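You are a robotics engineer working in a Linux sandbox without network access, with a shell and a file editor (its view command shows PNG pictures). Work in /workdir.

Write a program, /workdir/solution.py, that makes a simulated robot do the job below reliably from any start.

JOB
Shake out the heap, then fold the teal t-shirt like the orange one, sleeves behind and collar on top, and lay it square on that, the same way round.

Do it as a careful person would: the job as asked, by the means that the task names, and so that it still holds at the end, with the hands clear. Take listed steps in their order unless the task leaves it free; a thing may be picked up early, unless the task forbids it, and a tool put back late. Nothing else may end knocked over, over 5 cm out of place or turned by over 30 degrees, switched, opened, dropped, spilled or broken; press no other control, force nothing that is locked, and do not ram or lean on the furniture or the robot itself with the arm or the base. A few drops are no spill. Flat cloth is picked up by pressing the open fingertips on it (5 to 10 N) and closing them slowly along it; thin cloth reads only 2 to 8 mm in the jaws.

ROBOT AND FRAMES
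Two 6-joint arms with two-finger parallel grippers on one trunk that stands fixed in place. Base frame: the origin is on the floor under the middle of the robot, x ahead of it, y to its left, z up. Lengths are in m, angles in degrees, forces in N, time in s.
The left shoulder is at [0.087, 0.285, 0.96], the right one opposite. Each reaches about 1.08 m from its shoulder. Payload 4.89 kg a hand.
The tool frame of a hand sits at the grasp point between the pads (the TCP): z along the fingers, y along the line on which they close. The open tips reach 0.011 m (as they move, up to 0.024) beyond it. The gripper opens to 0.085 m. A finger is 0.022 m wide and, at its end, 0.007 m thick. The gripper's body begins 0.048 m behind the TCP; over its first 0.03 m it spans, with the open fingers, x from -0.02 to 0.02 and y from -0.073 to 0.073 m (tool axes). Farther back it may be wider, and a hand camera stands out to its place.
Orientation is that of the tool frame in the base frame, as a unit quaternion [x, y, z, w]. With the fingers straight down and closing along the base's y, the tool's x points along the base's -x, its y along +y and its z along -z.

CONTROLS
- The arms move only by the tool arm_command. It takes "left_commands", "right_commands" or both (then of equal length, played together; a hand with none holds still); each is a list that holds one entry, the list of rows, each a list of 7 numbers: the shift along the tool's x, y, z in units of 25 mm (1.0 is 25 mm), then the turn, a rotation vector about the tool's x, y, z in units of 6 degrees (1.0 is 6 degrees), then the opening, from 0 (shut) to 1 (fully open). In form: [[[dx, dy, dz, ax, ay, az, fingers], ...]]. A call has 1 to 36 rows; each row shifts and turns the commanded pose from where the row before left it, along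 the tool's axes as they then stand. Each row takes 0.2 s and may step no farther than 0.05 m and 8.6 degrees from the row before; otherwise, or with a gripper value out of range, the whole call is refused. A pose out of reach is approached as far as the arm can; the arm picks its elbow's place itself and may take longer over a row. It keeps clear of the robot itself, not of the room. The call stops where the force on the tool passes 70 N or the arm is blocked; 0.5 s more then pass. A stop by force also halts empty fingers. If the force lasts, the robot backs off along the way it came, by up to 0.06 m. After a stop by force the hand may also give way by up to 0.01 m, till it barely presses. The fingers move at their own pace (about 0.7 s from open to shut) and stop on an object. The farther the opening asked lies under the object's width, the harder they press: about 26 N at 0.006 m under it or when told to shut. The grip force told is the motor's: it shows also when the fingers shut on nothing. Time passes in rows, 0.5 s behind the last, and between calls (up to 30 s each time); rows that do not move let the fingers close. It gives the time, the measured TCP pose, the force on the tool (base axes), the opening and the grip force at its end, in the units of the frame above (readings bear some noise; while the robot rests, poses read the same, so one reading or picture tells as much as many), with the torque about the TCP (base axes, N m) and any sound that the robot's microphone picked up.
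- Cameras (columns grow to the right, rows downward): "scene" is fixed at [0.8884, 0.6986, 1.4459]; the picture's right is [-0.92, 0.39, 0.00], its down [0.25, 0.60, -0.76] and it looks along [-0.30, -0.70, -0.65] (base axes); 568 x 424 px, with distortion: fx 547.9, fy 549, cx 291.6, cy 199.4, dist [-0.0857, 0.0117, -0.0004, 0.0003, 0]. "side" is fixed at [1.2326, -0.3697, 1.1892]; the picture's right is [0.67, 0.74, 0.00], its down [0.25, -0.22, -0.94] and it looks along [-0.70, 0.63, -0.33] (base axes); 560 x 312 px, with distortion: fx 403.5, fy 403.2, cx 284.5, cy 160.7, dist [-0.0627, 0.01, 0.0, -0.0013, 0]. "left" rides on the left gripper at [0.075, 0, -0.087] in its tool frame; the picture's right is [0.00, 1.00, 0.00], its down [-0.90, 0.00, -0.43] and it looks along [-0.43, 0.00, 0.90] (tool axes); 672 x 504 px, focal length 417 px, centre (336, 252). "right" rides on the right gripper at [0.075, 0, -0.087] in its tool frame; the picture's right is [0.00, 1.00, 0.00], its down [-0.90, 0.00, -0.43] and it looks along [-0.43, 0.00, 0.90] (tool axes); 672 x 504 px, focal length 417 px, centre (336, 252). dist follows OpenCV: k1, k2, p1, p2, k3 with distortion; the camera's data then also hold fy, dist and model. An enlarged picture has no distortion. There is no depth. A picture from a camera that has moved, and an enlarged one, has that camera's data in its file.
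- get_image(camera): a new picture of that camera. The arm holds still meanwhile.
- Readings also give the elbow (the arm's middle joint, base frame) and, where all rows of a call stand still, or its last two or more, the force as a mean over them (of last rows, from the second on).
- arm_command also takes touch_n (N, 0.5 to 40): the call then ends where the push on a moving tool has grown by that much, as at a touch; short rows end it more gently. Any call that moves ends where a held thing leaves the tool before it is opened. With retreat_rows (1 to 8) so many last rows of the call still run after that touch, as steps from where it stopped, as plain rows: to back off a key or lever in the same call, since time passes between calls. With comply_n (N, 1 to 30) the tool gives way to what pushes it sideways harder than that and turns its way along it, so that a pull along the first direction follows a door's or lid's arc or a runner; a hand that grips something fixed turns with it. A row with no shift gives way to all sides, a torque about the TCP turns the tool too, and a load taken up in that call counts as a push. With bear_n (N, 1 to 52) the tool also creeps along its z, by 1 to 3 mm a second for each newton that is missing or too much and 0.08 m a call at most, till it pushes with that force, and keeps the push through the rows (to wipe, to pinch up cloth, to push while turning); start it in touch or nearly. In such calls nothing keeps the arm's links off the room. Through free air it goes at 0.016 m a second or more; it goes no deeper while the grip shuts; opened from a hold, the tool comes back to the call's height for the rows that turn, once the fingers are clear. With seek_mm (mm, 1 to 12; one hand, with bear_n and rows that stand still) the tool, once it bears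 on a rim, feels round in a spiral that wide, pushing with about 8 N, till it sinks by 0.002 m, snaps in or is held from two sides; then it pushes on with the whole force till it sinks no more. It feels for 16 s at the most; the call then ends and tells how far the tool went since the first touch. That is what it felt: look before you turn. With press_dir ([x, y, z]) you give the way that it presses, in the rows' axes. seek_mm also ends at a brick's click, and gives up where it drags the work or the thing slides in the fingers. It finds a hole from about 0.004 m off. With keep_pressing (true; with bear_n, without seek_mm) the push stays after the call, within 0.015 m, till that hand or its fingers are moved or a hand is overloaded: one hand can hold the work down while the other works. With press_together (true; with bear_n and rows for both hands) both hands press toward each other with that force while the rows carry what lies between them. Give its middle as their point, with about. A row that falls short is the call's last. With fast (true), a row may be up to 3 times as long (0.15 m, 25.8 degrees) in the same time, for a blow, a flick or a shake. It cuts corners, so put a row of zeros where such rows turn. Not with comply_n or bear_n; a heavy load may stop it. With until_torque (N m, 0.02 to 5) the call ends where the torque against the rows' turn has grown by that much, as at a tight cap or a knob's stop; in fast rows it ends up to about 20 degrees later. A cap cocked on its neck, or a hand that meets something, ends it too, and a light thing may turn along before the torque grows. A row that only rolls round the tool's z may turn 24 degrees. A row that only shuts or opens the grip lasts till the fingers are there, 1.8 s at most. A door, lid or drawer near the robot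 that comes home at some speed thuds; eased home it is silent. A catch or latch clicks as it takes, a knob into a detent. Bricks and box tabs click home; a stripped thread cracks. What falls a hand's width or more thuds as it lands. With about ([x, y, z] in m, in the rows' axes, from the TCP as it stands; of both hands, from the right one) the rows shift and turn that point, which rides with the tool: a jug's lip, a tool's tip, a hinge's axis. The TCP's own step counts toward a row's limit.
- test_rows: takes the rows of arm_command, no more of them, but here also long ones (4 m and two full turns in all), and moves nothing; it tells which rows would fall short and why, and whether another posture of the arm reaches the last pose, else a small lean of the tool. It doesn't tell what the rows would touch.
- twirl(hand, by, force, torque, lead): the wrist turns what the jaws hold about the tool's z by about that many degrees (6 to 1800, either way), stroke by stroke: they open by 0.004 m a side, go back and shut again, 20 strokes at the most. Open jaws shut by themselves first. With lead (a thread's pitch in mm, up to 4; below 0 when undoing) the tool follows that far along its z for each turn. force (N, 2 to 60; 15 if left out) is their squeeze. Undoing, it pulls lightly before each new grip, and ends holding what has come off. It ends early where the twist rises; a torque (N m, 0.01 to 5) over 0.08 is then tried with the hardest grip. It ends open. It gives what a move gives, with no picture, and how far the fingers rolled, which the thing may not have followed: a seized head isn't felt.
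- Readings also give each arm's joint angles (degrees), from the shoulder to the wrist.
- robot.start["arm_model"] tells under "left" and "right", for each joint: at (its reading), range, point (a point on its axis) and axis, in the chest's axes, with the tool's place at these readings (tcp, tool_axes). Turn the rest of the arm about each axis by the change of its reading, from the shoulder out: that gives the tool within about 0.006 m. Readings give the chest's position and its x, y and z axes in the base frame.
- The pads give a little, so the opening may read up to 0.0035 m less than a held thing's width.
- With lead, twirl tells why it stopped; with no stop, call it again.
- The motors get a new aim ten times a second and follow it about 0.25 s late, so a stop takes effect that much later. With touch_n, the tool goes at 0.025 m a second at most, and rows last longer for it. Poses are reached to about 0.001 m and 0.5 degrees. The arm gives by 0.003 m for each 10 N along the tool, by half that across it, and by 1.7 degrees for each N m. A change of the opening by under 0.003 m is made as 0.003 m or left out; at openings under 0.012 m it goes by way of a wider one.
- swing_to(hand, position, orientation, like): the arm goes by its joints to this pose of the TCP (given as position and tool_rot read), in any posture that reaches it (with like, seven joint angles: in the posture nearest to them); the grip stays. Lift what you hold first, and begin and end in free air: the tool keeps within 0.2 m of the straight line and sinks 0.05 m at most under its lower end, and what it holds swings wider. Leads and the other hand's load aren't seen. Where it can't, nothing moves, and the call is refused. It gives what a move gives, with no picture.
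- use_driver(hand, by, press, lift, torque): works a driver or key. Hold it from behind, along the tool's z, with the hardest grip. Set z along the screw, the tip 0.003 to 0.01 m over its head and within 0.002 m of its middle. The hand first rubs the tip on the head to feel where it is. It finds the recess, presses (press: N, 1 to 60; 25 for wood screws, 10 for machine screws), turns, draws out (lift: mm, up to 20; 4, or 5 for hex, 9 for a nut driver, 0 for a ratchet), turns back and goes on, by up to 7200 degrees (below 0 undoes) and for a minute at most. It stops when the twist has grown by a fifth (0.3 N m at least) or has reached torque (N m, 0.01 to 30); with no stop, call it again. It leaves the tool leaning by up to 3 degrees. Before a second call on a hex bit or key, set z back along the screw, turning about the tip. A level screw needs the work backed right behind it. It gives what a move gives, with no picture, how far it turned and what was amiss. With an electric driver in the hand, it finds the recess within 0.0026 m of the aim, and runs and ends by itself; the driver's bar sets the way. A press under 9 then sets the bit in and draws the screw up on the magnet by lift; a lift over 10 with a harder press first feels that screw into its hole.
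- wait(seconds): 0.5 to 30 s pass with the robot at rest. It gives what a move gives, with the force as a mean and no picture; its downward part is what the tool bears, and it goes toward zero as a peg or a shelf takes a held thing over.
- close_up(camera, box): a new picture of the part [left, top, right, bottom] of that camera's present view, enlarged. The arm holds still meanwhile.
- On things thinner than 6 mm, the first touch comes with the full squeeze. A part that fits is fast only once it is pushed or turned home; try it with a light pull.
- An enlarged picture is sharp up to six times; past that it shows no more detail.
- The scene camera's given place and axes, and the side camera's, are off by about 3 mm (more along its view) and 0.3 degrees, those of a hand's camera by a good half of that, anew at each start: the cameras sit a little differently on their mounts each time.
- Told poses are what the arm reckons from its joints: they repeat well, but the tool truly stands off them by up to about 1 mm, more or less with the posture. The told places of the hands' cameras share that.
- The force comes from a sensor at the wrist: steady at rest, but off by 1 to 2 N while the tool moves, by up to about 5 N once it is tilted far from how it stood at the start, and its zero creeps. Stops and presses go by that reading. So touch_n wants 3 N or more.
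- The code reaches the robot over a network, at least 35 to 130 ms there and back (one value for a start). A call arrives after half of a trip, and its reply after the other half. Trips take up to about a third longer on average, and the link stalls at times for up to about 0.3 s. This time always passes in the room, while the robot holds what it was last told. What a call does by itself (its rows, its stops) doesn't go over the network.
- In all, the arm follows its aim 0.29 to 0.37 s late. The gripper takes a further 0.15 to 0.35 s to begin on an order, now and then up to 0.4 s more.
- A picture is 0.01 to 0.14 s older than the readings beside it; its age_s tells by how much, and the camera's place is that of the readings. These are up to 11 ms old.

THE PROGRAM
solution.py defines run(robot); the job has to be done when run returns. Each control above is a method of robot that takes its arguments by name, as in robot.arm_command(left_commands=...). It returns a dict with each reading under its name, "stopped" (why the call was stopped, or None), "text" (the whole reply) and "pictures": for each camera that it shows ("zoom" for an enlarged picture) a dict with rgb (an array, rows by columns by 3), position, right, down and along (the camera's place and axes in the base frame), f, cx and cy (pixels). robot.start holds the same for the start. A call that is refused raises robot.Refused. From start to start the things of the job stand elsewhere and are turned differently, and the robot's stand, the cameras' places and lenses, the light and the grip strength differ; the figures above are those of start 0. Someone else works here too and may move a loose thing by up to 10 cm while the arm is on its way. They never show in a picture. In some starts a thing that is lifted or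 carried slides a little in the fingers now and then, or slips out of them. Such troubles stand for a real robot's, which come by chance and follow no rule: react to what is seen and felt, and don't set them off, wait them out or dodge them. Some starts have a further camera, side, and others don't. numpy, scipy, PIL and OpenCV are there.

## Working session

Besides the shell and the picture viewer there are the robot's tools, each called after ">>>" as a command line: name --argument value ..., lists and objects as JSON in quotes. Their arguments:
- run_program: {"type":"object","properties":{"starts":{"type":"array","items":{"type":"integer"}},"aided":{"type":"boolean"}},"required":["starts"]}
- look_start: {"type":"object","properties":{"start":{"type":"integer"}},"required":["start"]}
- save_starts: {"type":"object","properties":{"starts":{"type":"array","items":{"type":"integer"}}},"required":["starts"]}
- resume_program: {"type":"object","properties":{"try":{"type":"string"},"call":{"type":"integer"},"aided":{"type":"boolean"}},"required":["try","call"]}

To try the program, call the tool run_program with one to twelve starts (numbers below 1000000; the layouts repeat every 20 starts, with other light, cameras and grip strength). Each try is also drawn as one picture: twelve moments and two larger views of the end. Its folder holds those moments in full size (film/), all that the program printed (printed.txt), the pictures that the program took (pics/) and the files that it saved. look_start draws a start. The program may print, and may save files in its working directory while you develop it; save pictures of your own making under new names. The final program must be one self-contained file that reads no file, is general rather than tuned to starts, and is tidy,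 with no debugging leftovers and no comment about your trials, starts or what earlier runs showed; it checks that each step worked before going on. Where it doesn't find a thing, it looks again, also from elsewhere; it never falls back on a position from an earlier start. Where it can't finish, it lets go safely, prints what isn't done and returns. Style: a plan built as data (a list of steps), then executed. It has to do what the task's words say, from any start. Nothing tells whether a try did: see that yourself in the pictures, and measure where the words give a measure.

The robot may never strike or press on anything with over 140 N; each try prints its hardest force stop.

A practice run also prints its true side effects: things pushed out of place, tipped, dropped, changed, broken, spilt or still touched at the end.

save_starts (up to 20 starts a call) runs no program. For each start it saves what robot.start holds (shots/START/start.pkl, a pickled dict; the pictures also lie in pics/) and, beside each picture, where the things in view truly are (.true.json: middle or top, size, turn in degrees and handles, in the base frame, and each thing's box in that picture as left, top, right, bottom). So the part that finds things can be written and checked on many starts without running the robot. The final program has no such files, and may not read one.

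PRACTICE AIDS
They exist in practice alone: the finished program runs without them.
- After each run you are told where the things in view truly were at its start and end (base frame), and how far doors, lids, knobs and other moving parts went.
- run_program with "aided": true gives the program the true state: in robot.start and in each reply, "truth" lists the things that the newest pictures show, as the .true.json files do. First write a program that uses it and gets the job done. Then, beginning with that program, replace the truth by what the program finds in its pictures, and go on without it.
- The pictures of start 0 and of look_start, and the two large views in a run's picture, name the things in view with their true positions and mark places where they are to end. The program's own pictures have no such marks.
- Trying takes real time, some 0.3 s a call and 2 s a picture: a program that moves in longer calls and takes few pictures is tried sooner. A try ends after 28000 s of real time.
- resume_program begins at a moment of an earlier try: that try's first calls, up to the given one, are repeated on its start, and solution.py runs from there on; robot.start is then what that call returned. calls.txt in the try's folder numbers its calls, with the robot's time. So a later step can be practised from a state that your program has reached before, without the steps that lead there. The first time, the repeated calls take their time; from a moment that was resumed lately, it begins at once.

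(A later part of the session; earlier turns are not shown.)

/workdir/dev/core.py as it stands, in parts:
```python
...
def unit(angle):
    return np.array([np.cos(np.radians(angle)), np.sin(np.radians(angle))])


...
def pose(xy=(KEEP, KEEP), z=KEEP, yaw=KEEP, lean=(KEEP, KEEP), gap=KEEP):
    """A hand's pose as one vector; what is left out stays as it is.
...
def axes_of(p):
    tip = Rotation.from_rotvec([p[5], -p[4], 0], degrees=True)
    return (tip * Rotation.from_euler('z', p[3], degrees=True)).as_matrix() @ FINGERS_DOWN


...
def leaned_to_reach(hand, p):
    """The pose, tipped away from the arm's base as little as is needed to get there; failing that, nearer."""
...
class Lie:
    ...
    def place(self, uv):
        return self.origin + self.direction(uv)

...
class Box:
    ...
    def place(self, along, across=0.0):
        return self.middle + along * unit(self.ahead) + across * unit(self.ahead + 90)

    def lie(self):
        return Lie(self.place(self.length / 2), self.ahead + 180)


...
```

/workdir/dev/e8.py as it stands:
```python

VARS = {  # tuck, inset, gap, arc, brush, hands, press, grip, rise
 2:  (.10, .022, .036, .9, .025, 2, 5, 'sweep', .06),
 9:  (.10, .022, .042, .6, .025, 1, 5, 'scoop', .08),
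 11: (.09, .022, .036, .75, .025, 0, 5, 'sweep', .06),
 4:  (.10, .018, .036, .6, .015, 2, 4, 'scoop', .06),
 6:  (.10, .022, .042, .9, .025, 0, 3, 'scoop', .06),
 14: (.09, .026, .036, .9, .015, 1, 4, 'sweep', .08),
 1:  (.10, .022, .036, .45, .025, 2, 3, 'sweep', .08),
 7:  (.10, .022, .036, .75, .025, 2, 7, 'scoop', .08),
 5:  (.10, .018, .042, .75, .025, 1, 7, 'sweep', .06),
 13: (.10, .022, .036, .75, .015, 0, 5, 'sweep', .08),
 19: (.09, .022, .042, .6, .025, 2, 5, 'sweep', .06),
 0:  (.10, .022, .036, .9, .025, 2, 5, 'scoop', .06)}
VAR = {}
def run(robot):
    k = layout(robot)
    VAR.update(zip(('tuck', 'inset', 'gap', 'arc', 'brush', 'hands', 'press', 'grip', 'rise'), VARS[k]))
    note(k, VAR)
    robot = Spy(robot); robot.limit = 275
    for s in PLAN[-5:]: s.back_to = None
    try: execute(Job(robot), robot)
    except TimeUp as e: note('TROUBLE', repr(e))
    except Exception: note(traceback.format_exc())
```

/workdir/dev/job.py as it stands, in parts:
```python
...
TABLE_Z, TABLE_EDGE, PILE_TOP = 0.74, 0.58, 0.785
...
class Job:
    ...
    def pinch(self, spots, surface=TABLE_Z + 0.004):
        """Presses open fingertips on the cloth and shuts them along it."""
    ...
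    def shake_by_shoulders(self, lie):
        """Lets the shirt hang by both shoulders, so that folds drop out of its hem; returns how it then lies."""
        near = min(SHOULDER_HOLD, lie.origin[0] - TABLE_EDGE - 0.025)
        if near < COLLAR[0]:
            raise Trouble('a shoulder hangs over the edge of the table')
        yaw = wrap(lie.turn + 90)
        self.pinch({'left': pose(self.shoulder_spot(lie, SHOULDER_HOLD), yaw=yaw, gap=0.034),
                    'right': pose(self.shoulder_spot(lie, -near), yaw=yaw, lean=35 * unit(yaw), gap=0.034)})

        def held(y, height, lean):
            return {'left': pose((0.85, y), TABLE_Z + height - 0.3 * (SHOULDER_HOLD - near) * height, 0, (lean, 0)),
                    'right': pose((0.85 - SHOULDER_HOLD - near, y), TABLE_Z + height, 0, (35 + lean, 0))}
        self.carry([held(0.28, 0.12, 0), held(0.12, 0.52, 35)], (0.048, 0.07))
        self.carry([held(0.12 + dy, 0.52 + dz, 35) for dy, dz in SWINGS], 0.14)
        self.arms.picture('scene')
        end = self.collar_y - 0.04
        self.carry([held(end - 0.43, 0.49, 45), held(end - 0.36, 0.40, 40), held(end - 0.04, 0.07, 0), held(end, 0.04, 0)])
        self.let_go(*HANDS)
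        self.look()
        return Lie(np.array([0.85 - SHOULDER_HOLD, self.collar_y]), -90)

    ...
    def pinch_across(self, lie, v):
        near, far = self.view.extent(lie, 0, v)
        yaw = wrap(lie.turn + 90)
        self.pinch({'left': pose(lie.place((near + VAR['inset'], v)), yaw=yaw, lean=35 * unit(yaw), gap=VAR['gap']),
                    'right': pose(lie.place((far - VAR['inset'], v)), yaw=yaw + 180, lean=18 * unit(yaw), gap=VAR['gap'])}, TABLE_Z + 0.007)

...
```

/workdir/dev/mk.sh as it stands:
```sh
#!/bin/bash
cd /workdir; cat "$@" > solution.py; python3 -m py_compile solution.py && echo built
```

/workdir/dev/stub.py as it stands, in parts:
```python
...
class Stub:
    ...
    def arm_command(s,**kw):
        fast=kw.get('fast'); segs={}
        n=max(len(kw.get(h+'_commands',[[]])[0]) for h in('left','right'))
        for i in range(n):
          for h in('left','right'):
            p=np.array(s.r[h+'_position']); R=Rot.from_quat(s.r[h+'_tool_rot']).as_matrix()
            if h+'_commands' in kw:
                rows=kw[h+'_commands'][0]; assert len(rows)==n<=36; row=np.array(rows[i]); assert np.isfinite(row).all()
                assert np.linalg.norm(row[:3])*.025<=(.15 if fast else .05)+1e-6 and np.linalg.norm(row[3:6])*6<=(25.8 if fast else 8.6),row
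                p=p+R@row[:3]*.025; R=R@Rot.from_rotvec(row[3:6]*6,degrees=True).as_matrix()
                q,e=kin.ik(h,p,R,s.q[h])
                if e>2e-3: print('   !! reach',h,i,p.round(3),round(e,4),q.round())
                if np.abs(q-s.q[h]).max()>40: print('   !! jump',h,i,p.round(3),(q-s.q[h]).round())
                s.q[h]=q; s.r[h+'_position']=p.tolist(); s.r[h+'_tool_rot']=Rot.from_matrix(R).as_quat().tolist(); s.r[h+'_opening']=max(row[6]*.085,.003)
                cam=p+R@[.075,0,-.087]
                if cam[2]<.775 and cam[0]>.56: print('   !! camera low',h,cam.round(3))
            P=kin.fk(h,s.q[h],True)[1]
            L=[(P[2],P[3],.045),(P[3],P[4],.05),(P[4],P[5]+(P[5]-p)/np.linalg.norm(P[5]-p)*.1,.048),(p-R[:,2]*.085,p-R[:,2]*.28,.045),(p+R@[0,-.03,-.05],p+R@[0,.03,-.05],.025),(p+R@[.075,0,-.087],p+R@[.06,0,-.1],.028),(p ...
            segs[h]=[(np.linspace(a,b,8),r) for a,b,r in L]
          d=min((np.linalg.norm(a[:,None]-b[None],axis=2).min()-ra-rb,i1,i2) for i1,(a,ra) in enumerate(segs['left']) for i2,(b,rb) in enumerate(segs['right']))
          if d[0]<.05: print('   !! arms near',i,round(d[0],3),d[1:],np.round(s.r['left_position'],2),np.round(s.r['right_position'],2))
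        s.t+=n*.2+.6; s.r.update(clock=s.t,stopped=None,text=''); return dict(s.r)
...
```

```bash
cd /workdir; grep -h -B3 "blocked" runs/011_start*/log.txt | grep -v PIC | cut -c1-250 | head -30; cat > mine/cl.py <<'E'
import sys; sys.path.insert(0,'/workdir/dev')
import numpy as np, kin
G={'note':lambda *a:None}; exec(open('/workdir/dev/core.py').read(),G); globals().update({k:v for k,v in G.items() if k[0]!='_'})
def segs(h,p6):
    p6=leaned_to_reach(h,p6); p=p6[:3]; R=axes_of(p6)
    q0=np.array(kin.M[h]['at'])[kin.IDX]
    for part in (0.33,0.66,1):
        pp=p6.copy(); pp[3:6]*=part; q0,e=kin.ik(h,p,axes_of(pp),q0)
    q=q0; P=kin.fk(h,q,True)[1]
    L=[(P[2],P[3],.045),(P[3],P[4],.05),(P[4],P[5]+(P[5]-p)/np.linalg.norm(P[5]-p)*.1,.048),(p-R[:,2]*.085,p-R[:,2]*.28,.045),(p+R@[0,-.03,-.05],p+R@[0,.03,-.05],.025),(p+R@[.075,0,-.087],p+R@[.06,0,-.1],.028),(p,p-R[:,2]*.05,.015)]
    return [(np.linspace(a,b,12),r) for a,b,r in L],e,q,p6,P
def clear(l,r,tag=''):
    A,ea,qa,pa,PA=segs('left',l); B,eb,qb,pb,PB=segs('right',r)
    d=min((np.linalg.norm(a[:,None]-b[None],axis=2).min()-ra-rb,i1,i2) for i1,(a,ra) in enumerate(A) for i2,(b,rb) in enumerate(B))
    print(tag,'clear %.3f'%d[0],d[1:],'err %.3f %.3f'%(ea,eb),'lean',pa[4:6].round(),pb[4:6].round(),'q',qa.round(),qb.round())
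    return PA,PB
if __name__=='__main__':
    P=lambda x,y,z,yaw,lx,ly: pose((x,y),z,yaw,(lx,ly),0.03)
    clear(P(.80,.29,.77,-90,-42,0),P(.60,.29,.77,90,45,0),'blocked?')
    clear(P(.78,-.09,.77,0,0,0),P(.63,-.09,.77,0,35,0),'ok v4 start')
    clear(P(.78,.32,.78,0,0,-30),P(.63,.32,.78,0,35,0),'ok v4 end')
    PA,PB=clear(P(.687,.112,.77,0,35,0),P(.833,.117,.77,180,0,0),'ok v3'); print(np.round(PB,3))
    for y in (.14,0,-.14):
        for ll,rl in (((35,0),(18,0)),((35,0),(0,0)),((50,0),(0,0)),((35,-15),(0,0)),((35,0),(0,15)),((35,-10),(0,10))):
            clear(P(.69,y,.77,0,*ll),P(.86,y,.77,180,*rl),'A %s %s %s'%(y,ll,rl))
        for ll,rl in (((0,0),(35,0)),((20,0),(35,0)),((20,0),(45,0)),((15,-15),(35,15))):
            clear(P(.86,y,.77,0,*ll),P(.69,y,.77,0,*rl),'B %s %s %s'%(y,ll,rl))
E
python3 mine/cl.py
```

```text
68 177.9/2141 turn_over.scoop | L 776,297,812 o60.3 F2,-1,1 | R 645,295,787 o60.3 F-1,0,1 
69 180.4/2160 turn_over.carry | L 777,294,824 o0.0 F2,-1,1 | R 644,295,789 o0.0 F-1,0,0 
TROUBLE Trouble('the left hand holds no cloth')
70 181.5/2170 come_clear.let_go | L 777,294,826 o59.9 F2,-1,1 | R 644,295,790 o59.9 F-1,0,0 stopped in row 3 (left hand): the arm was blocked (arm near the other arm); the commanded pose is now the measured one
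--
    box [0.705, 0.23, 93.932, 0.229, 0.206, 0.954]
87 211.0/2532 scoop.come_down | L 781,275,951 o63.2 F2,-1,0 | R 581,198,885 o63.2 F0,-1,0 
88 216.5/2575 turn_over.scoop | L 779,297,800 o0.0 F1,-1,1 | R 622,289,768 o4.4 F-2,-1,4 
89 217.9/2596 check_taken.let_go | L 781,297,803 o30.0 F1,-1,0 | R 620,289,771 o28.8 F-1,-2,1 stopped in row 5 (left hand): the arm was blocked (arm near the other arm); the commanded pose is now the measured one
TROUBLE Trouble('stopped in row 5 (left hand): the arm was blocked (arm near the other arm); the commanded pose is now the measured one')
90 218.7/2608 come_clear.let_go | L 782,297,804 o60.0 F2,-1,0 | R 620,289,772 o61.6 F1,-2,3 stopped in row 2 (left hand): the arm was blocked (upper arm on the other arm); the commanded pose is now the measured one
--
    ~~~~~~~~~~~~~~^^^^^^^
  File "solution.py", line 143, in move
    raise Trouble(self.readings['stopped'])
<run_path>.Trouble: stopped in row 5 (left hand): the arm was blocked (arm near the other arm); the commanded pose is now the measured one
blocked? clear 0.086 (0, 3) err 0.000 0.000 lean [-36.  -1.] [45.  0.] q [ -1.  75.  21.  60.  89. -91.] [ 53.  67.  60. 158. 124. -47.]
ok v4 start clear 0.052 (5, 3) err 0.000 0.000 lean [0. 0.] [35.  0.] q [ 27.  68.  37. 106.  90.  27.] [ 23.  42. 114. 189. 103.  19.]
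ok v4 end clear 0.057 (5, 4) err 0.000 0.000 lean [  0. -30.] [35.  0.] q [-12.  46.  83. 123.  61. -14.] [ 51.  70.  45. 139. 116.  45.]
ok v3 clear 0.075 (3, 1) err 0.000 0.000 lean [35.  0.] [5. 3.] q [ 19.  45. 108. 186. 101.  16.] [  26.   79.   17.  102.   89. -154.]
[[ 6.000e-02 -4.200e-01  9.600e-01]
 [-1.000e-03 -2.960e-01  9.600e-01]
 [ 4.300e-01 -2.280e-01  1.043e+00]
 [ 7.800e-01 -5.500e-02  1.000e+00]
 [ 7.230e-01  5.800e-02  1.000e+00]
 [ 8.210e-01  1.090e-01  9.110e-01]]
A 0.14 (35, 0) (18, 0) clear 0.033 (3, 1) err 0.000 0.000 lean [35.  0.] [20.  1.] q [ 16.  44. 110. 188.  99.  13.] [  29.   79.   21.  118.   98. -152.]
A 0.14 (35, 0) (0, 0) clear 0.068 (3, 1) err 0.000 0.000 lean [35.  0.] [13.  9.] q [ 16.  44. 110. 188.  99.  13.] [  27.   79.   21.  116.   88. -153.]
A 0.14 (50, 0) (0, 0) clear 0.099 (3, 1) err 0.000 0.000 lean [50.  0.] [13.  9.] q [ 17.  51. 112. 212. 103.  11.] [  27.   79.   21.  116.   88. -153.]
A 0.14 (35, -15) (0, 0) clear 0.089 (3, 1) err 0.000 0.000 lean [ 35. -15.] [13.  9.] q [ 10.  44. 114. 195.  82.  13.] [  27.   79.   21.  116.   88. -153.]
A 0.14 (35, 0) (0, 15) clear 0.105 (3, 1) err 0.000 0.000 lean [35.  0.] [ 7. 20.] q [ 16.  44. 110. 188.  99.  13.] [  23.   79.   22.  115.   75. -155.]
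A 0.14 (35, -10) (0, 10) clear 0.108 (3, 1) err 0.000 0.000 lean [ 35. -10.] [ 8. 16.] q [ 12.  44. 113. 193.  88.  13.] [  24.   79.   20.  113.   79. -154.]
B 0.14 (0, 0) (35, 0) clear 0.072 (5, 3) err 0.000 0.000 lean [0. 0.] [35.  0.] q [ 10.  62.  51. 112.  90.  10.] [ 38.  58.  76. 162. 111.  33.]
B 0.14 (20, 0) (35, 0) clear 0.014 (1, 3) err 0.000 0.000 lean [20.  0.] [35.  0.] q [ 11.  56.  71. 147.  94.  11.] [ 38.  58.  76. 162. 111.  33.]
B 0.14 (20, 0) (45, 0) clear 0.040 (1, 3) err 0.000 0.000 lean [20.  0.] [45.  0.] q [ 11.  56.  71. 147.  94.  11.] [ 40.  60.  78. 175. 117.  31.]
B 0.14 (15, -15) (35, 15) clear 0.054 (5, 4) err 0.000 0.000 lean [ 15. -15.] [35. 15.] q [  6.  55.  72. 144.  77.   8.] [ 34.  56.  83. 177.  97.  32.]
A 0 (35, 0) (18, 0) clear 0.030 (3, 1) err 0.000 0.000 lean [35.  0.] [18.  0.] q [ 29.  49.  96. 177. 106.  24.] [  21.   64.   53.  134.   96. -160.]
A 0 (35, 0) (0, 0) clear 0.108 (3, 1) err 0.000 0.000 lean [35.  0.] [0. 0.] q [ 29.  49.  96. 177. 106.  24.] [  19.   74.   27.  100.   90. -161.]
A 0 (50, 0) (0, 0) clear 0.130 (6, 3) err 0.000 0.000 lean [50.  0.] [0. 0.] q [ 31.  55.  98. 199. 113.  21.] [  19.   74.   27.  100.   90. -161.]
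A 0 (35, -15) (0, 0) clear 0.119 (3, 1) err 0.000 0.000 lean [ 35. -15.] [0. 0.] q [ 24.  49. 101. 188.  90.  23.] [  19.   74.   27.  100.   90. -161.]
A 0 (35, 0) (0, 15) clear 0.115 (3, 1) err 0.000 0.000 lean [35.  0.] [ 0. 15.] q [ 29.  49.  96. 177. 106.  24.] [  15.   68.   40.  112.   76. -164.]
A 0 (35, -10) (0, 10) clear 0.122 (3, 1) err 0.000 0.000 lean [ 35. -10.] [ 0. 10.] q [ 25.  49.  99. 184.  96.  23.] [  17.   69.   37.  109.   80. -163.]
B 0 (0, 0) (35, 0) clear 0.072 (5, 3) err 0.000 0.000 lean [0. 0.] [35.  0.] q [ 19.  74.  27. 100.  90.  19.] [ 29.  49.  96. 177. 106.  24.]
B 0 (20, 0) (35, 0) clear 0.021 (1, 3) err 0.000 0.000 lean [20.  0.] [35.  0.] q [ 21.  63.  55. 137.  97.  20.] [ 29.  49.  96. 177. 106.  24.]
B 0 (20, 0) (45, 0) clear 0.046 (1, 3) err 0.000 0.000 lean [20.  0.] [45.  0.] q [ 21.  63.  55. 137.  97.  20.] [ 30.  53.  98. 191. 111.  22.]
B 0 (15, -15) (35, 15) clear 0.054 (5, 4) err 0.000 0.000 lean [ 15. -15.] [35. 15.] q [ 16.  62.  58. 139.  80.  18.] [ 24.  49. 101. 188.  90.  23.]
A -0.14 (35, 0) (18, 0) clear 0.023 (3, 1) err 0.000 0.000 lean [35.  0.] [18.  0.] q [ 38.  58.  76. 162. 111.  33.] [  11.   56.   70.  143.   93. -169.]
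A -0.14 (35, 0) (0, 0) clear 0.103 (3, 1) err 0.000 0.000 lean [35.  0.] [0. 0.] q [ 38.  58.  76. 162. 111.  33.] [  10.   62.   51.  112.   90. -170.]
A -0.14 (50, 0) (0, 0) clear 0.130 (6, 3) err 0.000 0.000 lean [50.  0.] [0. 0.] q [ 41.  62.  78. 182. 120.  29.] [  10.   62.   51.  112.   90. -170.]
A -0.14 (35, -15) (0, 0) clear 0.112 (3, 1) err 0.000 0.000 lean [ 35. -15.] [0. 0.] q [ 34.  56.  83. 177.  97.  32.] [  10.   62.   51.  112.   90. -170.]
A -0.14 (35, 0) (0, 15) clear 0.109 (3, 1) err 0.000 0.000 lean [35.  0.] [ 0. 15.] q [ 38.  58.  76. 162. 111.  33.] [   6.   60.   57.  118.   75. -174.]
A -0.14 (35, -10) (0, 10) clear 0.115 (3, 1) err 0.000 0.000 lean [ 35. -10.] [ 0. 10.] q [ 36.  56.  81. 172. 102.  32.] [   7.   60.   55.  116.   80. -173.]
B -0.14 (0, 0) (35, 0) clear 0.054 (5, 3) err 0.000 0.000 lean [13. -9.] [35.  0.] q [ 27.  79.  21. 116.  88.  27.] [ 16.  44. 110. 188.  99.  13.]
B -0.14 (20, 0) (35, 0) clear 0.031 (1, 3) err 0.000 0.000 lean [20.  0.] [35.  0.] q [ 30.  80.  20. 117. 100.  28.] [ 16.  44. 110. 188.  99.  13.]
B -0.14 (20, 0) (45, 0) clear 0.047 (5, 6) err 0.000 0.000 lean [20.  0.] [45.  0.] q [ 30.  80.  20. 117. 100.  28.] [ 17.  48. 112. 204. 102.  12.]
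B -0.14 (15, -15) (35, 15) clear 0.054 (5, 4) err 0.000 0.000 lean [ 15. -15.] [35. 15.] q [ 25.  75.  32. 126.  83.  27.] [ 10.  44. 114. 195.  82.  13.]
```

```bash
cd /workdir; python3 - <<'E'
s=open('dev/stub.py').read()
s=s.replace("(p,p-R[:,2]*.05,.015)]","(p,p-R[:,2]*.05,.015),(P[1],P[2],.065)]").replace("d[0]<.05","d[0]<.045"); open('dev/stub.py','w').write(s)
s=open('mine/cl.py').read()
s=s.replace("(p,p-R[:,2]*.05,.015)]","(p,p-R[:,2]*.05,.015),(P[1],P[2],.065)]"); open('mine/cl.py','w').write(s)
j=open('dev/job.py').read()
j=j.replace('''        self.pinch({'left': pose(lie.place((near + VAR['inset'], v)), yaw=yaw, lean=35 * unit(yaw), gap=VAR['gap']),
                    'right': pose(lie.place((far - VAR['inset'], v)), yaw=yaw + 180, lean=18 * unit(yaw), gap=VAR['gap'])}, TABLE_Z + 0.007)''','''        self.pinch({'left': pose(lie.place((far - VAR['inset'], v)), yaw=yaw, gap=VAR['gap']),
                    'right': pose(lie.place((near + VAR['inset'], v)), yaw=yaw, lean=35 * unit(yaw), gap=VAR['gap'])}, TABLE_Z + 0.007)''')
j=j.replace("0, (35 + lean, 0))}","0, (35 + 1.15 * lean, 0))}").replace("held(end - 0.43, 0.49, 45), held(end - 0.36, 0.40, 40)","held(end - 0.43, 0.49, 42), held(end - 0.36, 0.40, 38)")
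open('dev/job.py','w').write(j)
E
python3 mine/cl.py | head -4 | cut -c1-60; dev/mk.sh dev/core.py dev/job.py dev/hooks.py dev/e8.py; for a in "2 -h" 6 9 14; do echo "=== $a"; python3 mine/t8.py $a 2>&1 | cut -c1-150 | grep -v PIC | awk '/!!|Trace|Error|TROUBLE/{n++; if(n<=2)print; f=1; next} f{print; f=0; n=0}'; done
```

```text
blocked? clear 0.012 (7, 3) err 0.000 0.000 lean [-36.  -1.]
ok v4 start clear 0.052 (5, 3) err 0.000 0.000 lean [0. 0.] 
ok v4 end clear 0.057 (5, 4) err 0.000 0.000 lean [  0. -30.
ok v3 clear 0.075 (3, 1) err 0.000 0.000 lean [35.  0.] [5. 
built
=== 2 -h
TROUBLE Trouble('no sleeve lies free')
26 34.2/1 pick_up.let_go | L 655,160,1315 o85.0 F0,0,0 | R 869,-99,874 o50.0 F0,0,0 
   !! jump left 5 [0.655 0.16  1.315] [  1.  18. -40. -29.  -1.  16.]
50 86.0/4 see_sleeve.look | L 655,160,1315 o85.0 F0,0,0 | R 550,-200,1000 o85.0 F0,0,0 
   !! arms near 4 0.041 (1, 4) [ 0.85 -0.09  1.23] [ 0.6  -0.09  1.23]
57 100.2/4 shake_by_shoulders.carry | L 850,340,780 o3.0 F0,0,0 | R 600,340,780 o3.0 F0,0,0 
   !! arms near 1 0.042 (1, 3) [ 0.86 -0.15  0.78] [ 0.69 -0.14  0.78]
   !! arms near 2 0.042 (1, 3) [ 0.86 -0.15  0.78] [ 0.69 -0.15  0.78]
95 181.0/9 fold_in_half.let_go | L 864,-169,833 o30.0 F0,0,0 | R 689,-168,833 o30.0 F0,0,0 
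   !! jump left 0 [0.616 0.584 1.219] [ -7. -18.  42.  33.  -6.  -6.]
115 212.4/10 square_up.side_view | L 538,633,1026 o85.0 F0,0,0 | R 550,-200,1000 o85.0 F0,0,0 
   !! jump left 0 [0.616 0.584 1.219] [ -7. -18.  42.  33.  -6.  -6.]
129 227.6/11 square_up.side_view | L 538,633,1026 o85.0 F0,0,0 | R 550,-200,1000 o85.0 F0,0,0 
=== 6
   !! jump left 5 [0.655 0.16  1.315] [  1.  18. -40. -29.  -1.  16.]
33 55.4/2 see_sleeve.look | L 655,160,1315 o85.0 F0,0,0 | R 550,-200,1000 o85.0 F0,0,0 
   !! jump left 5 [0.655 0.16  1.315] [  1.  18. -41. -29.  -1.  16.]
42 77.2/4 see_sleeve.look | L 655,160,1315 o85.0 F0,0,0 | R 550,-200,1000 o85.0 F0,0,0 
   !! arms near 1 0.042 (1, 3) [ 0.86 -0.15  0.78] [ 0.69 -0.14  0.78]
   !! arms near 2 0.042 (1, 3) [ 0.86 -0.15  0.78] [ 0.69 -0.15  0.78]
69 133.8/6 fold_in_half.let_go | L 864,-169,833 o30.0 F0,0,0 | R 689,-168,833 o30.0 F0,0,0 
   !! jump left 0 [0.624 0.565 1.219] [ -4. -18.  41.  34.  -6.  -4.]
85 159.0/8 square_up.side_view | L 562,576,1026 o85.0 F0,0,0 | R 550,-200,1000 o85.0 F0,0,0 
   !! jump left 0 [0.624 0.565 1.219] [ -4. -18.  41.  34.  -6.  -4.]
99 173.8/8 square_up.side_view | L 562,576,1026 o85.0 F0,0,0 | R 550,-200,1000 o85.0 F0,0,0 
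=== 9
   !! jump left 5 [0.655 0.16  1.315] [  1.  18. -40. -29.  -1.  16.]
33 55.4/3 see_sleeve.look | L 655,160,1315 o85.0 F0,0,0 | R 550,-200,1000 o85.0 F0,0,0 
   !! jump left 5 [0.655 0.16  1.315] [  1.  18. -41. -29.  -1.  16.]
42 77.0/4 see_sleeve.look | L 655,160,1315 o85.0 F0,0,0 | R 550,-200,1000 o85.0 F0,0,0 
   !! arms near 1 0.042 (1, 3) [ 0.86 -0.15  0.78] [ 0.69 -0.14  0.78]
   !! arms near 2 0.042 (1, 3) [ 0.86 -0.15  0.78] [ 0.69 -0.15  0.78]
69 133.4/7 fold_in_half.let_go | L 864,-169,833 o30.0 F0,0,0 | R 689,-168,833 o30.0 F0,0,0 
   !! jump left 0 [0.624 0.593 1.219] [ -7. -17.  40.  33.  -6.  -6.]
89 164.4/8 square_up.side_view | L 563,660,1026 o85.0 F0,0,0 | R 550,-200,1000 o85.0 F0,0,0 
   !! jump left 0 [0.624 0.593 1.219] [ -7. -17.  40.  33.  -6.  -6.]
103 180.0/9 square_up.side_view | L 563,660,1026 o85.0 F0,0,0 | R 550,-200,1000 o85.0 F0,0,0 
=== 14
   !! jump left 5 [0.655 0.16  1.315] [  1.  18. -40. -29.  -1.  16.]
33 55.4/2 see_sleeve.look | L 655,160,1315 o85.0 F0,0,0 | R 550,-200,1000 o85.0 F0,0,0 
   !! jump left 5 [0.655 0.16  1.315] [  1.  18. -41. -29.  -1.  16.]
42 77.2/4 see_sleeve.look | L 655,160,1315 o85.0 F0,0,0 | R 550,-200,1000 o85.0 F0,0,0 
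   !! arms near 14 0.045 (5, 3) [ 0.86 -0.12  0.85] [ 0.69 -0.12  0.85]
   !! arms near 15 0.043 (5, 4) [ 0.86 -0.14  0.83] [ 0.69 -0.13  0.83]
67 131.6/6 carry_fold.carry | L 860,-144,783 o3.0 F0,0,0 | R 694,-143,783 o3.0 F0,0,0 
   !! arms near 0 0.041 (5, 6) [ 0.86 -0.14  0.78] [ 0.69 -0.14  0.78]
   !! arms near 1 0.041 (5, 6) [ 0.86 -0.15  0.78] [ 0.69 -0.14  0.78]
69 133.6/7 fold_in_half.let_go | L 860,-159,833 o30.0 F0,0,0 | R 694,-158,833 o30.0 F0,0,0 
   !! jump left 0 [0.623 0.576 1.219] [ -5. -18.  41.  33.  -6.  -5.]
89 164.6/8 square_up.side_view | L 559,607,1026 o85.0 F0,0,0 | R 550,-200,1000 o85.0 F0,0,0 
   !! jump left 0 [0.623 0.576 1.219] [ -5. -18.  41.  33.  -6.  -5.]
103 179.0/8 square_up.side_view | L 559,607,1026 o85.0 F0,0,0 | R 550,-200,1000 o85.0 F0,0,0 
```

```bash
cd /workdir; sed -i "s/yaw=yaw, lean=35 \* unit(yaw), gap=VAR\['gap'\])}, TABLE_Z + 0.007/yaw=yaw, lean=40 * unit(yaw), gap=VAR['gap'])}, TABLE_Z + 0.007/" dev/job.py; dev/mk.sh dev/core.py dev/job.py dev/hooks.py dev/e8.py; python3 mine/t8.py 4 2>&1 | cut -c1-150 | grep -E '!!|Trace|Error|TROUBLE|result' | head
```

```text
built
   !! jump left 5 [0.655 0.16  1.315] [  1.  18. -40. -29.  -1.  16.]
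   !! jump left 5 [0.655 0.16  1.315] [  1.  18. -41. -29.  -1.  16.]
    result [-0.007, 0.025, 25.0, 0.247, 0.213, 0.99] Box(middle=array([0.78928386, 0.57497954]), ahead=np.float64(-19.7414526580181), length=np.float6
   !! jump left 0 [0.626 0.565 1.219] [ -4. -18.  41.  34.  -6.  -4.]
    result [-0.007, 0.025, 25.0, 0.247, 0.213, 0.99] Box(middle=array([0.78928386, 0.57497954]), ahead=np.float64(-19.7414526580181), length=np.float6
    result [-0.007, 0.025, 25.0, 0.247, 0.213, 0.99] Box(middle=array([0.78928386, 0.57497954]), ahead=np.float64(-19.7414526580181), length=np.float6
   !! jump left 0 [0.626 0.565 1.219] [ -4. -18.  41.  34.  -6.  -4.]
```

>>> run_program --starts '[0,1,2,4,5,6,7,9,11,13,14,19]' --aided true

```text
start 0: the program ran to its end; ended at 276 s after 113 calls; force stops 0; side effects: te tee is still touched; picture: runs/012_start0/film.png
truly, at the start (base frame, m): teal t-shirt middle [0.781, 0.22, 0.775], its own corners (two of the hem, then the upper outer ends) [[0.862, 0.215, 0.742], [0.786, 0.197, 0.741], [0.764, 0.318, 0.741], [0.842, 0.147, 0.744]], the middle of its top edge [0.69, 0.273, 0.741], 17% lying open; green lead plug middle [0.633, -0.169, 0.746], turned -1.0 degrees; white lead plug middle [0.669, -0.219, 0.746], turned -1.0 degrees; red lead plug middle [0.705, -0.239, 0.746], turned -1.0 degrees; folded orange t-shirt middle [0.784, 0.542, 0.775], turned -102.0 degrees; blue lead plug middle [0.777, -0.269, 0.746], turned -1.0 degrees; black lead plug middle [0.741, -0.329, 0.746], turned -1.0 degrees; folded grey t-shirt middle [0.788, 0.545, 0.754], turned -103.0 degrees; laundry tray middle [0.788, 0.542, 0.746], turned -102.0 degrees
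truly, at the end (base frame, m): teal t-shirt middle [0.74, 0.165, 0.744], its own corners (two of the hem, then the upper outer ends) [[0.607, -0.102, 0.747], [0.897, -0.073, 0.742], [0.977, 0.3, 0.748], [0.708, 0.258, 0.756]], the middle of its top edge [0.709, 0.387, 0.742], 84% lying open; folded orange t-shirt middle [0.784, 0.542, 0.775], turned -102.0 degrees; laundry tray middle [0.788, 0.542, 0.746], turned -102.0 degrees; folded grey t-shirt middle [0.788, 0.545, 0.754], turned -103.0 degrees; blue lead plug middle [0.777, -0.269, 0.746], turned -1.0 degrees; red lead plug middle [0.705, -0.239, 0.746], turned -1.0 degrees; white lead plug middle [0.669, -0.219, 0.746], turned -1.0 degrees; green lead plug middle [0.633, -0.169, 0.746], turned 0.0 degrees; black lead plug middle [0.741, -0.329, 0.746], turned -1.0 degrees

start 1: the program ran to its end; ended at 275 s after 141 calls; force stops 0; side effects: te tee is still touched; picture: runs/012_start1/film.png
truly, at the start (base frame, m): teal t-shirt middle [0.781, 0.22, 0.775], its own corners (two of the hem, then the upper outer ends) [[0.862, 0.215, 0.742], [0.786, 0.197, 0.741], [0.764, 0.318, 0.741], [0.842, 0.147, 0.744]], the middle of its top edge [0.69, 0.273, 0.741], 17% lying open; green lead plug middle [0.633, -0.169, 0.746], turned -1.0 degrees; white lead plug middle [0.669, -0.219, 0.746], turned -1.0 degrees; red lead plug middle [0.705, -0.239, 0.746], turned -1.0 degrees; folded orange t-shirt middle [0.777, 0.54, 0.775], turned -96.0 degrees; folded grey t-shirt middle [0.781, 0.544, 0.754], turned -97.0 degrees; laundry tray middle [0.781, 0.541, 0.746], turned -96.0 degrees; blue lead plug middle [0.777, -0.269, 0.746], turned -1.0 degrees
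truly, at the end (base frame, m): teal t-shirt middle [0.872, 0.123, 0.761], its own corners (two of the hem, then the upper outer ends) [[0.827, 0.292, 0.75], [0.879, 0.337, 0.747], [0.737, 0.063, 0.75], [0.836, -0.003, 0.759]], the middle of its top edge [0.893, -0.051, 0.755], 33% lying open; green lead plug middle [0.633, -0.169, 0.746], turned -1.0 degrees; white lead plug middle [0.669, -0.219, 0.746], turned -1.0 degrees; red lead plug middle [0.705, -0.239, 0.746], turned -1.0 degrees; blue lead plug middle [0.777, -0.269, 0.746], turned -1.0 degrees; black lead plug middle [0.741, -0.329, 0.746], turned -1.0 degrees

start 2: the program ran to its end; ended at 277 s after 116 calls; force stops 0; side effects: none; picture: runs/012_start2/film.png
truly, at the start (base frame, m): teal t-shirt middle [0.799, 0.24, 0.775], its own corners (two of the hem, then the upper outer ends) [[0.718, 0.245, 0.742], [0.794, 0.263, 0.741], [0.816, 0.142, 0.741], [0.738, 0.313, 0.744]], the middle of its top edge [0.89, 0.187, 0.741], 17% lying open; green lead plug middle [0.633, -0.169, 0.746], turned -1.0 degrees; white lead plug middle [0.669, -0.219, 0.746], turned -1.0 degrees; red lead plug middle [0.705, -0.239, 0.746], turned -1.0 degrees; blue lead plug middle [0.777, -0.269, 0.746], turned -1.0 degrees; folded orange t-shirt middle [0.767, 0.633, 0.775], turned -78.0 degrees; black lead plug middle [0.741, -0.329, 0.746], turned -1.0 degrees; folded grey t-shirt middle [0.77, 0.637, 0.754], turned -80.0 degrees; laundry tray middle [0.771, 0.634, 0.746], turned -79.0 degrees
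truly, at the end (base frame, m): teal t-shirt middle [0.765, 0.617, 0.8], its own corners (two of the hem, then the upper outer ends) [[0.806, 0.722, 0.804], [0.832, 0.536, 0.79], [0.828, 0.618, 0.786], [0.812, 0.601, 0.802]], the middle of its top edge [0.883, 0.655, 0.786], 28% lying open; green lead plug middle [0.633, -0.169, 0.746], turned -1.0 degrees; white lead plug middle [0.669, -0.219, 0.746], turned -1.0 degrees; red lead plug middle [0.705, -0.239, 0.746], turned -1.0 degrees; folded orange t-shirt middle [0.766, 0.636, 0.775], turned -78.0 degrees; black lead plug middle [0.741, -0.329, 0.746], turned -1.0 degrees; blue lead plug middle [0.777, -0.269, 0.746], turned -1.0 degrees; folded grey t-shirt middle [0.769, 0.64, 0.754], turned -80.0 degrees; laundry tray middle [0.771, 0.635, 0.746], turned -79.0 degrees

start 4: the program ran to its end; ended at 276 s after 130 calls; force stops 0; side effects: te tee is still touched; picture: runs/012_start4/film.png
truly, at the start (base frame, m): teal t-shirt middle [0.781, 0.22, 0.775], its own corners (two of the hem, then the upper outer ends) [[0.862, 0.215, 0.742], [0.786, 0.197, 0.741], [0.764, 0.318, 0.741], [0.842, 0.147, 0.744]], the middle of its top edge [0.69, 0.273, 0.741], 17% lying open; green lead plug middle [0.633, -0.169, 0.746], turned -1.0 degrees; white lead plug middle [0.669, -0.219, 0.746], turned -1.0 degrees; red lead plug middle [0.705, -0.239, 0.746], turned -1.0 degrees; folded orange t-shirt middle [0.794, 0.573, 0.775], turned -110.0 degrees; folded grey t-shirt middle [0.798, 0.576, 0.754], turned -111.0 degrees; laundry tray middle [0.798, 0.573, 0.746], turned -110.0 degrees; blue lead plug middle [0.777, -0.269, 0.746], turned -1.0 degrees
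truly, at the end (base frame, m): teal t-shirt middle [0.877, 0.105, 1.066], its own corners (two of the hem, then the upper outer ends) [[0.833, -0.12, 0.976], [0.87, -0.133, 1.203], [0.853, 0.274, 1.197], [0.907, 0.171, 0.799]], the middle of its top edge [0.881, 0.305, 1.041], 15% lying open

start 5: the program ran to its end; ended at 227 s after 104 calls; force stops 0; side effects: none; picture: runs/012_start5/film.png
truly, at the start (base frame, m): teal t-shirt middle [0.799, 0.24, 0.775], its own corners (two of the hem, then the upper outer ends) [[0.718, 0.245, 0.742], [0.794, 0.263, 0.741], [0.816, 0.142, 0.741], [0.738, 0.313, 0.744]], the middle of its top edge [0.89, 0.187, 0.741], 17% lying open; green lead plug middle [0.633, -0.169, 0.746], turned -1.0 degrees; white lead plug middle [0.669, -0.219, 0.746], turned -1.0 degrees; red lead plug middle [0.705, -0.239, 0.746], turned -1.0 degrees; blue lead plug middle [0.777, -0.269, 0.746], turned -1.0 degrees; black lead plug middle [0.741, -0.329, 0.746], turned -1.0 degrees; folded orange t-shirt middle [0.766, 0.626, 0.775], turned -81.0 degrees; folded grey t-shirt middle [0.769, 0.63, 0.754], turned -83.0 degrees; laundry tray middle [0.77, 0.627, 0.746], turned -82.0 degrees
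truly, at the end (base frame, m): teal t-shirt middle [0.759, 0.612, 0.796], its own corners (two of the hem, then the upper outer ends) [[0.812, 0.721, 0.787], [0.826, 0.547, 0.793], [0.821, 0.583, 0.797], [0.807, 0.595, 0.807]], the middle of its top edge [0.869, 0.618, 0.787], 29% lying open; green lead plug middle [0.633, -0.169, 0.746], turned -1.0 degrees; white lead plug middle [0.669, -0.219, 0.746], turned -1.0 degrees; red lead plug middle [0.705, -0.239, 0.746], turned -1.0 degrees; folded orange t-shirt middle [0.764, 0.642, 0.775], turned -81.0 degrees; black lead plug middle [0.741, -0.329, 0.746], turned -1.0 degrees; blue lead plug middle [0.777, -0.269, 0.746], turned -1.0 degrees; folded grey t-shirt middle [0.769, 0.636, 0.754], turned -83.0 degrees; laundry tray middle [0.77, 0.628, 0.746], turned -82.0 degrees

start 6: the program ran to its end; ended at 228 s after 100 calls; force stops 0; side effects: none; picture: runs/012_start6/film.png
truly, at the start (base frame, m): teal t-shirt middle [0.781, 0.22, 0.775], its own corners (two of the hem, then the upper outer ends) [[0.862, 0.215, 0.742], [0.786, 0.197, 0.741], [0.764, 0.318, 0.741], [0.842, 0.147, 0.744]], the middle of its top edge [0.69, 0.273, 0.741], 17% lying open; green lead plug middle [0.633, -0.169, 0.746], turned -1.0 degrees; white lead plug middle [0.669, -0.219, 0.746], turned -1.0 degrees; red lead plug middle [0.705, -0.239, 0.746], turned -1.0 degrees; blue lead plug middle [0.777, -0.269, 0.746], turned -1.0 degrees; black lead plug middle [0.741, -0.329, 0.746], turned -1.0 degrees; folded orange t-shirt middle [0.79, 0.581, 0.775], turned -73.0 degrees; folded grey t-shirt middle [0.792, 0.586, 0.754], turned -75.0 degrees
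truly, at the end (base frame, m): teal t-shirt middle [0.784, 0.573, 0.802], its own corners (two of the hem, then the upper outer ends) [[0.832, 0.655, 0.801], [0.876, 0.514, 0.799], [0.833, 0.585, 0.795], [0.839, 0.575, 0.8]], the middle of its top edge [0.887, 0.622, 0.787], 27% lying open; green lead plug middle [0.633, -0.169, 0.746], turned -1.0 degrees; white lead plug middle [0.669, -0.219, 0.746], turned -1.0 degrees; red lead plug middle [0.705, -0.239, 0.746], turned -1.0 degrees; folded orange t-shirt middle [0.79, 0.582, 0.775], turned -73.0 degrees; black lead plug middle [0.741, -0.329, 0.746], turned -1.0 degrees; blue lead plug middle [0.777, -0.269, 0.746], turned -1.0 degrees; folded grey t-shirt middle [0.792, 0.586, 0.754], turned -75.0 degrees; laundry tray middle [0.794, 0.583, 0.746], turned -74.0 degrees

start 7: the program ran to its end; ended at 227 s after 94 calls; force stops 0; side effects: te tee is still touched; picture: runs/012_start7/film.png
truly, at the start (base frame, m): teal t-shirt middle [0.799, 0.24, 0.775], its own corners (two of the hem, then the upper outer ends) [[0.718, 0.245, 0.742], [0.794, 0.263, 0.741], [0.816, 0.142, 0.741], [0.738, 0.313, 0.744]], the middle of its top edge [0.89, 0.188, 0.741], 17% lying open; green lead plug middle [0.633, -0.169, 0.746], turned -1.0 degrees; white lead plug middle [0.669, -0.219, 0.746], turned -1.0 degrees; red lead plug middle [0.705, -0.239, 0.746], turned -1.0 degrees; blue lead plug middle [0.777, -0.269, 0.746], turned -1.0 degrees; black lead plug middle [0.741, -0.329, 0.746], turned -1.0 degrees; folded orange t-shirt middle [0.788, 0.628, 0.775], turned -116.0 degrees; folded grey t-shirt middle [0.792, 0.63, 0.754], turned -118.0 degrees; laundry tray middle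 [0.792, 0.627, 0.746], turned -117.0 degrees
truly, at the end (base frame, m): teal t-shirt middle [0.756, 0.15, 0.754], its own corners (two of the hem, then the upper outer ends) [[0.63, 0.034, 0.749], [0.797, -0.101, 0.742], [0.726, 0.254, 0.741], [0.797, 0.239, 0.746]], the middle of its top edge [0.762, 0.355, 0.742], 48% lying open; green lead plug middle [0.633, -0.169, 0.746], turned -1.0 degrees; white lead plug middle [0.669, -0.219, 0.746], turned -1.0 degrees; red lead plug middle [0.705, -0.239, 0.746], turned -1.0 degrees; blue lead plug middle [0.777, -0.269, 0.746], turned -1.0 degrees; black lead plug middle [0.741, -0.329, 0.746], turned -1.0 degrees

start 9: the program ran to its end; ended at 276 s after 100 calls; force stops 0; side effects: te tee is still touched; picture: runs/012_start9/film.png
truly, at the start (base frame, m): teal t-shirt middle [0.799, 0.24, 0.775], its own corners (two of the hem, then the upper outer ends) [[0.718, 0.245, 0.742], [0.794, 0.263, 0.741], [0.816, 0.142, 0.741], [0.738, 0.313, 0.744]], the middle of its top edge [0.89, 0.187, 0.741], 17% lying open; green lead plug middle [0.633, -0.169, 0.746], turned -1.0 degrees; white lead plug middle [0.669, -0.219, 0.746], turned -1.0 degrees; folded orange t-shirt middle [0.79, 0.661, 0.775], turned -99.0 degrees; red lead plug middle [0.705, -0.239, 0.746], turned -1.0 degrees; folded grey t-shirt middle [0.794, 0.664, 0.754], turned -101.0 degrees; laundry tray middle [0.795, 0.661, 0.746], turned -100.0 degrees; blue lead plug middle [0.777, -0.269, 0.746], turned -1.0 degrees; black lead plug middle [0.741, -0.329, 0.746], turned -1.0 degrees
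truly, at the end (base frame, m): teal t-shirt middle [0.753, 0.096, 0.753], its own corners (two of the hem, then the upper outer ends) [[0.79, 0.163, 0.748], [0.814, 0.032, 0.76], [0.785, 0.11, 0.747], [0.789, 0.051, 0.758]], the middle of its top edge [0.877, 0.118, 0.742], 29% lying open; green lead plug middle [0.633, -0.169, 0.746], turned -1.0 degrees; white lead plug middle [0.669, -0.219, 0.746], turned -1.0 degrees; red lead plug middle [0.705, -0.239, 0.746], turned -1.0 degrees; black lead plug middle [0.741, -0.329, 0.746], turned -1.0 degrees; blue lead plug middle [0.777, -0.269, 0.746], turned -1.0 degrees

start 11: the program ran to its end; ended at 229 s after 100 calls; force stops 0; side effects: none; picture: runs/012_start11/film.png
truly, at the start (base frame, m): teal t-shirt middle [0.799, 0.24, 0.775], its own corners (two of the hem, then the upper outer ends) [[0.718, 0.245, 0.742], [0.794, 0.263, 0.741], [0.816, 0.142, 0.741], [0.738, 0.313, 0.744]], the middle of its top edge [0.89, 0.187, 0.741], 17% lying open; green lead plug middle [0.633, -0.169, 0.746], turned -1.0 degrees; white lead plug middle [0.669, -0.219, 0.746], turned -1.0 degrees; red lead plug middle [0.705, -0.239, 0.746], turned -1.0 degrees; folded orange t-shirt middle [0.786, 0.628, 0.775], turned -103.0 degrees; folded grey t-shirt middle [0.79, 0.631, 0.754], turned -105.0 degrees; laundry tray middle [0.79, 0.628, 0.746], turned -104.0 degrees; blue lead plug middle [0.777, -0.269, 0.746], turned -1.0 degrees; black lead plug middle [0.741, -0.329, 0.746], turned -1.0 degrees
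truly, at the end (base frame, m): teal t-shirt middle [0.782, 0.624, 0.798], its own corners (two of the hem, then the upper outer ends) [[0.857, 0.698, 0.813], [0.812, 0.543, 0.799], [0.82, 0.573, 0.786], [0.814, 0.581, 0.808]], the middle of its top edge [0.881, 0.611, 0.787], 29% lying open; green lead plug middle [0.633, -0.169, 0.746], turned -1.0 degrees; white lead plug middle [0.669, -0.219, 0.746], turned -1.0 degrees; red lead plug middle [0.705, -0.239, 0.746], turned -1.0 degrees; folded orange t-shirt middle [0.79, 0.647, 0.775], turned -103.0 degrees; black lead plug middle [0.741, -0.329, 0.746], turned -1.0 degrees; blue lead plug middle [0.777, -0.269, 0.746], turned -1.0 degrees; folded grey t-shirt middle [0.791, 0.636, 0.754], turned -105.0 degrees; laundry tray middle [0.79, 0.628, 0.746], turned -104.0 degrees

start 13: the program ran to its end; ended at 256 s after 110 calls; force stops 0; side effects: none; picture: runs/012_start13/film.png
truly, at the start (base frame, m): teal t-shirt middle [0.799, 0.24, 0.775], its own corners (two of the hem, then the upper outer ends) [[0.718, 0.245, 0.742], [0.794, 0.263, 0.741], [0.816, 0.142, 0.741], [0.738, 0.313, 0.744]], the middle of its top edge [0.89, 0.187, 0.741], 17% lying open; green lead plug middle [0.633, -0.169, 0.746], turned -1.0 degrees; white lead plug middle [0.669, -0.219, 0.746], turned -1.0 degrees; red lead plug middle [0.705, -0.239, 0.746], turned -1.0 degrees; blue lead plug middle [0.777, -0.269, 0.746], turned -1.0 degrees; black lead plug middle [0.741, -0.329, 0.746], turned -1.0 degrees; folded orange t-shirt middle [0.758, 0.591, 0.775], turned -83.0 degrees; folded grey t-shirt middle [0.761, 0.595, 0.754], turned -85.0 degrees; laundry tray middle [0.762, 0.593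, 0.746], turned -84.0 degrees
truly, at the end (base frame, m): teal t-shirt middle [0.746, 0.573, 0.798], its own corners (two of the hem, then the upper outer ends) [[0.771, 0.665, 0.796], [0.791, 0.499, 0.802], [0.808, 0.512, 0.787], [0.796, 0.584, 0.792]], the middle of its top edge [0.853, 0.611, 0.787], 29% lying open; green lead plug middle [0.633, -0.169, 0.746], turned -1.0 degrees; white lead plug middle [0.669, -0.219, 0.746], turned -1.0 degrees; red lead plug middle [0.705, -0.239, 0.746], turned -1.0 degrees; folded orange t-shirt middle [0.756, 0.6, 0.775], turned -85.0 degrees; black lead plug middle [0.741, -0.329, 0.746], turned -1.0 degrees; blue lead plug middle [0.777, -0.269, 0.746], turned -1.0 degrees; folded grey t-shirt middle [0.759, 0.603, 0.754], turned -86.0 degrees; laundry tray middle [0.762, 0.593, 0.746], turned -84.0 degrees

start 14: the program ran to its end; ended at 280 s after 100 calls; force stops 0; side effects: te tee is still touched; picture: runs/012_start14/film.png
truly, at the start (base frame, m): teal t-shirt middle [0.799, 0.24, 0.775], its own corners (two of the hem, then the upper outer ends) [[0.718, 0.245, 0.742], [0.794, 0.263, 0.741], [0.816, 0.142, 0.741], [0.738, 0.313, 0.744]], the middle of its top edge [0.89, 0.187, 0.741], 17% lying open; green lead plug middle [0.633, -0.169, 0.746], turned -1.0 degrees; white lead plug middle [0.669, -0.219, 0.746], turned -1.0 degrees; red lead plug middle [0.705, -0.239, 0.746], turned -1.0 degrees; folded orange t-shirt middle [0.786, 0.61, 0.775], turned -78.0 degrees; folded grey t-shirt middle [0.788, 0.614, 0.754], turned -79.0 degrees; laundry tray middle [0.789, 0.612, 0.746], turned -79.0 degrees; blue lead plug middle [0.777, -0.269, 0.746], turned -1.0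 degrees; black lead plug middle [0.741, -0.329, 0.746], turned -1.0 degrees
truly, at the end (base frame, m): teal t-shirt middle [0.755, 0.097, 0.752], its own corners (two of the hem, then the upper outer ends) [[0.815, 0.17, 0.751], [0.828, -0.012, 0.748], [0.824, 0.098, 0.748], [0.793, 0.061, 0.757]], the middle of its top edge [0.888, 0.125, 0.743], 33% lying open; green lead plug middle [0.633, -0.169, 0.746], turned -1.0 degrees; white lead plug middle [0.669, -0.219, 0.746], turned -1.0 degrees; red lead plug middle [0.705, -0.239, 0.746], turned -1.0 degrees; black lead plug middle [0.741, -0.329, 0.746], turned -1.0 degrees; blue lead plug middle [0.777, -0.269, 0.746], turned -1.0 degrees

start 19: the program ran to its end; ended at 243 s after 104 calls; force stops 0; side effects: none; picture: runs/012_start19/film.png
truly, at the start (base frame, m): teal t-shirt middle [0.799, 0.24, 0.775], its own corners (two of the hem, then the upper outer ends) [[0.718, 0.245, 0.742], [0.794, 0.263, 0.741], [0.816, 0.142, 0.741], [0.738, 0.313, 0.744]], the middle of its top edge [0.89, 0.187, 0.741], 17% lying open; green lead plug middle [0.633, -0.169, 0.746], turned -1.0 degrees; folded orange t-shirt middle [0.803, 0.536, 0.775], turned -62.0 degrees; white lead plug middle [0.669, -0.219, 0.746], turned -1.0 degrees; folded grey t-shirt middle [0.804, 0.541, 0.754], turned -63.0 degrees; laundry tray middle [0.806, 0.538, 0.746], turned -63.0 degrees; red lead plug middle [0.705, -0.239, 0.746], turned -1.0 degrees; blue lead plug middle [0.777, -0.269, 0.746], turned -1.0 degrees; black lead plug middle [0.741, -0.329, 0.746], turned -1.0 degrees
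truly, at the end (base frame, m): teal t-shirt middle [0.802, 0.525, 0.798], its own corners (two of the hem, then the upper outer ends) [[0.819, 0.621, 0.805], [0.854, 0.477, 0.804], [0.845, 0.561, 0.798], [0.844, 0.511, 0.8]], the middle of its top edge [0.894, 0.606, 0.787], 27% lying open; green lead plug middle [0.633, -0.169, 0.746], turned -1.0 degrees; white lead plug middle [0.669, -0.219, 0.746], turned -1.0 degrees; red lead plug middle [0.705, -0.239, 0.746], turned -1.0 degrees; folded orange t-shirt middle [0.789, 0.547, 0.775], turned -60.0 degrees; black lead plug middle [0.741, -0.329, 0.746], turned -1.0 degrees; blue lead plug middle [0.777, -0.269, 0.746], turned -1.0 degrees; folded grey t-shirt middle [0.796, 0.545, 0.754], turned -63.0 degrees; laundry tray middle [0.801, 0.54, 0.746], turned -63.0 degrees
```

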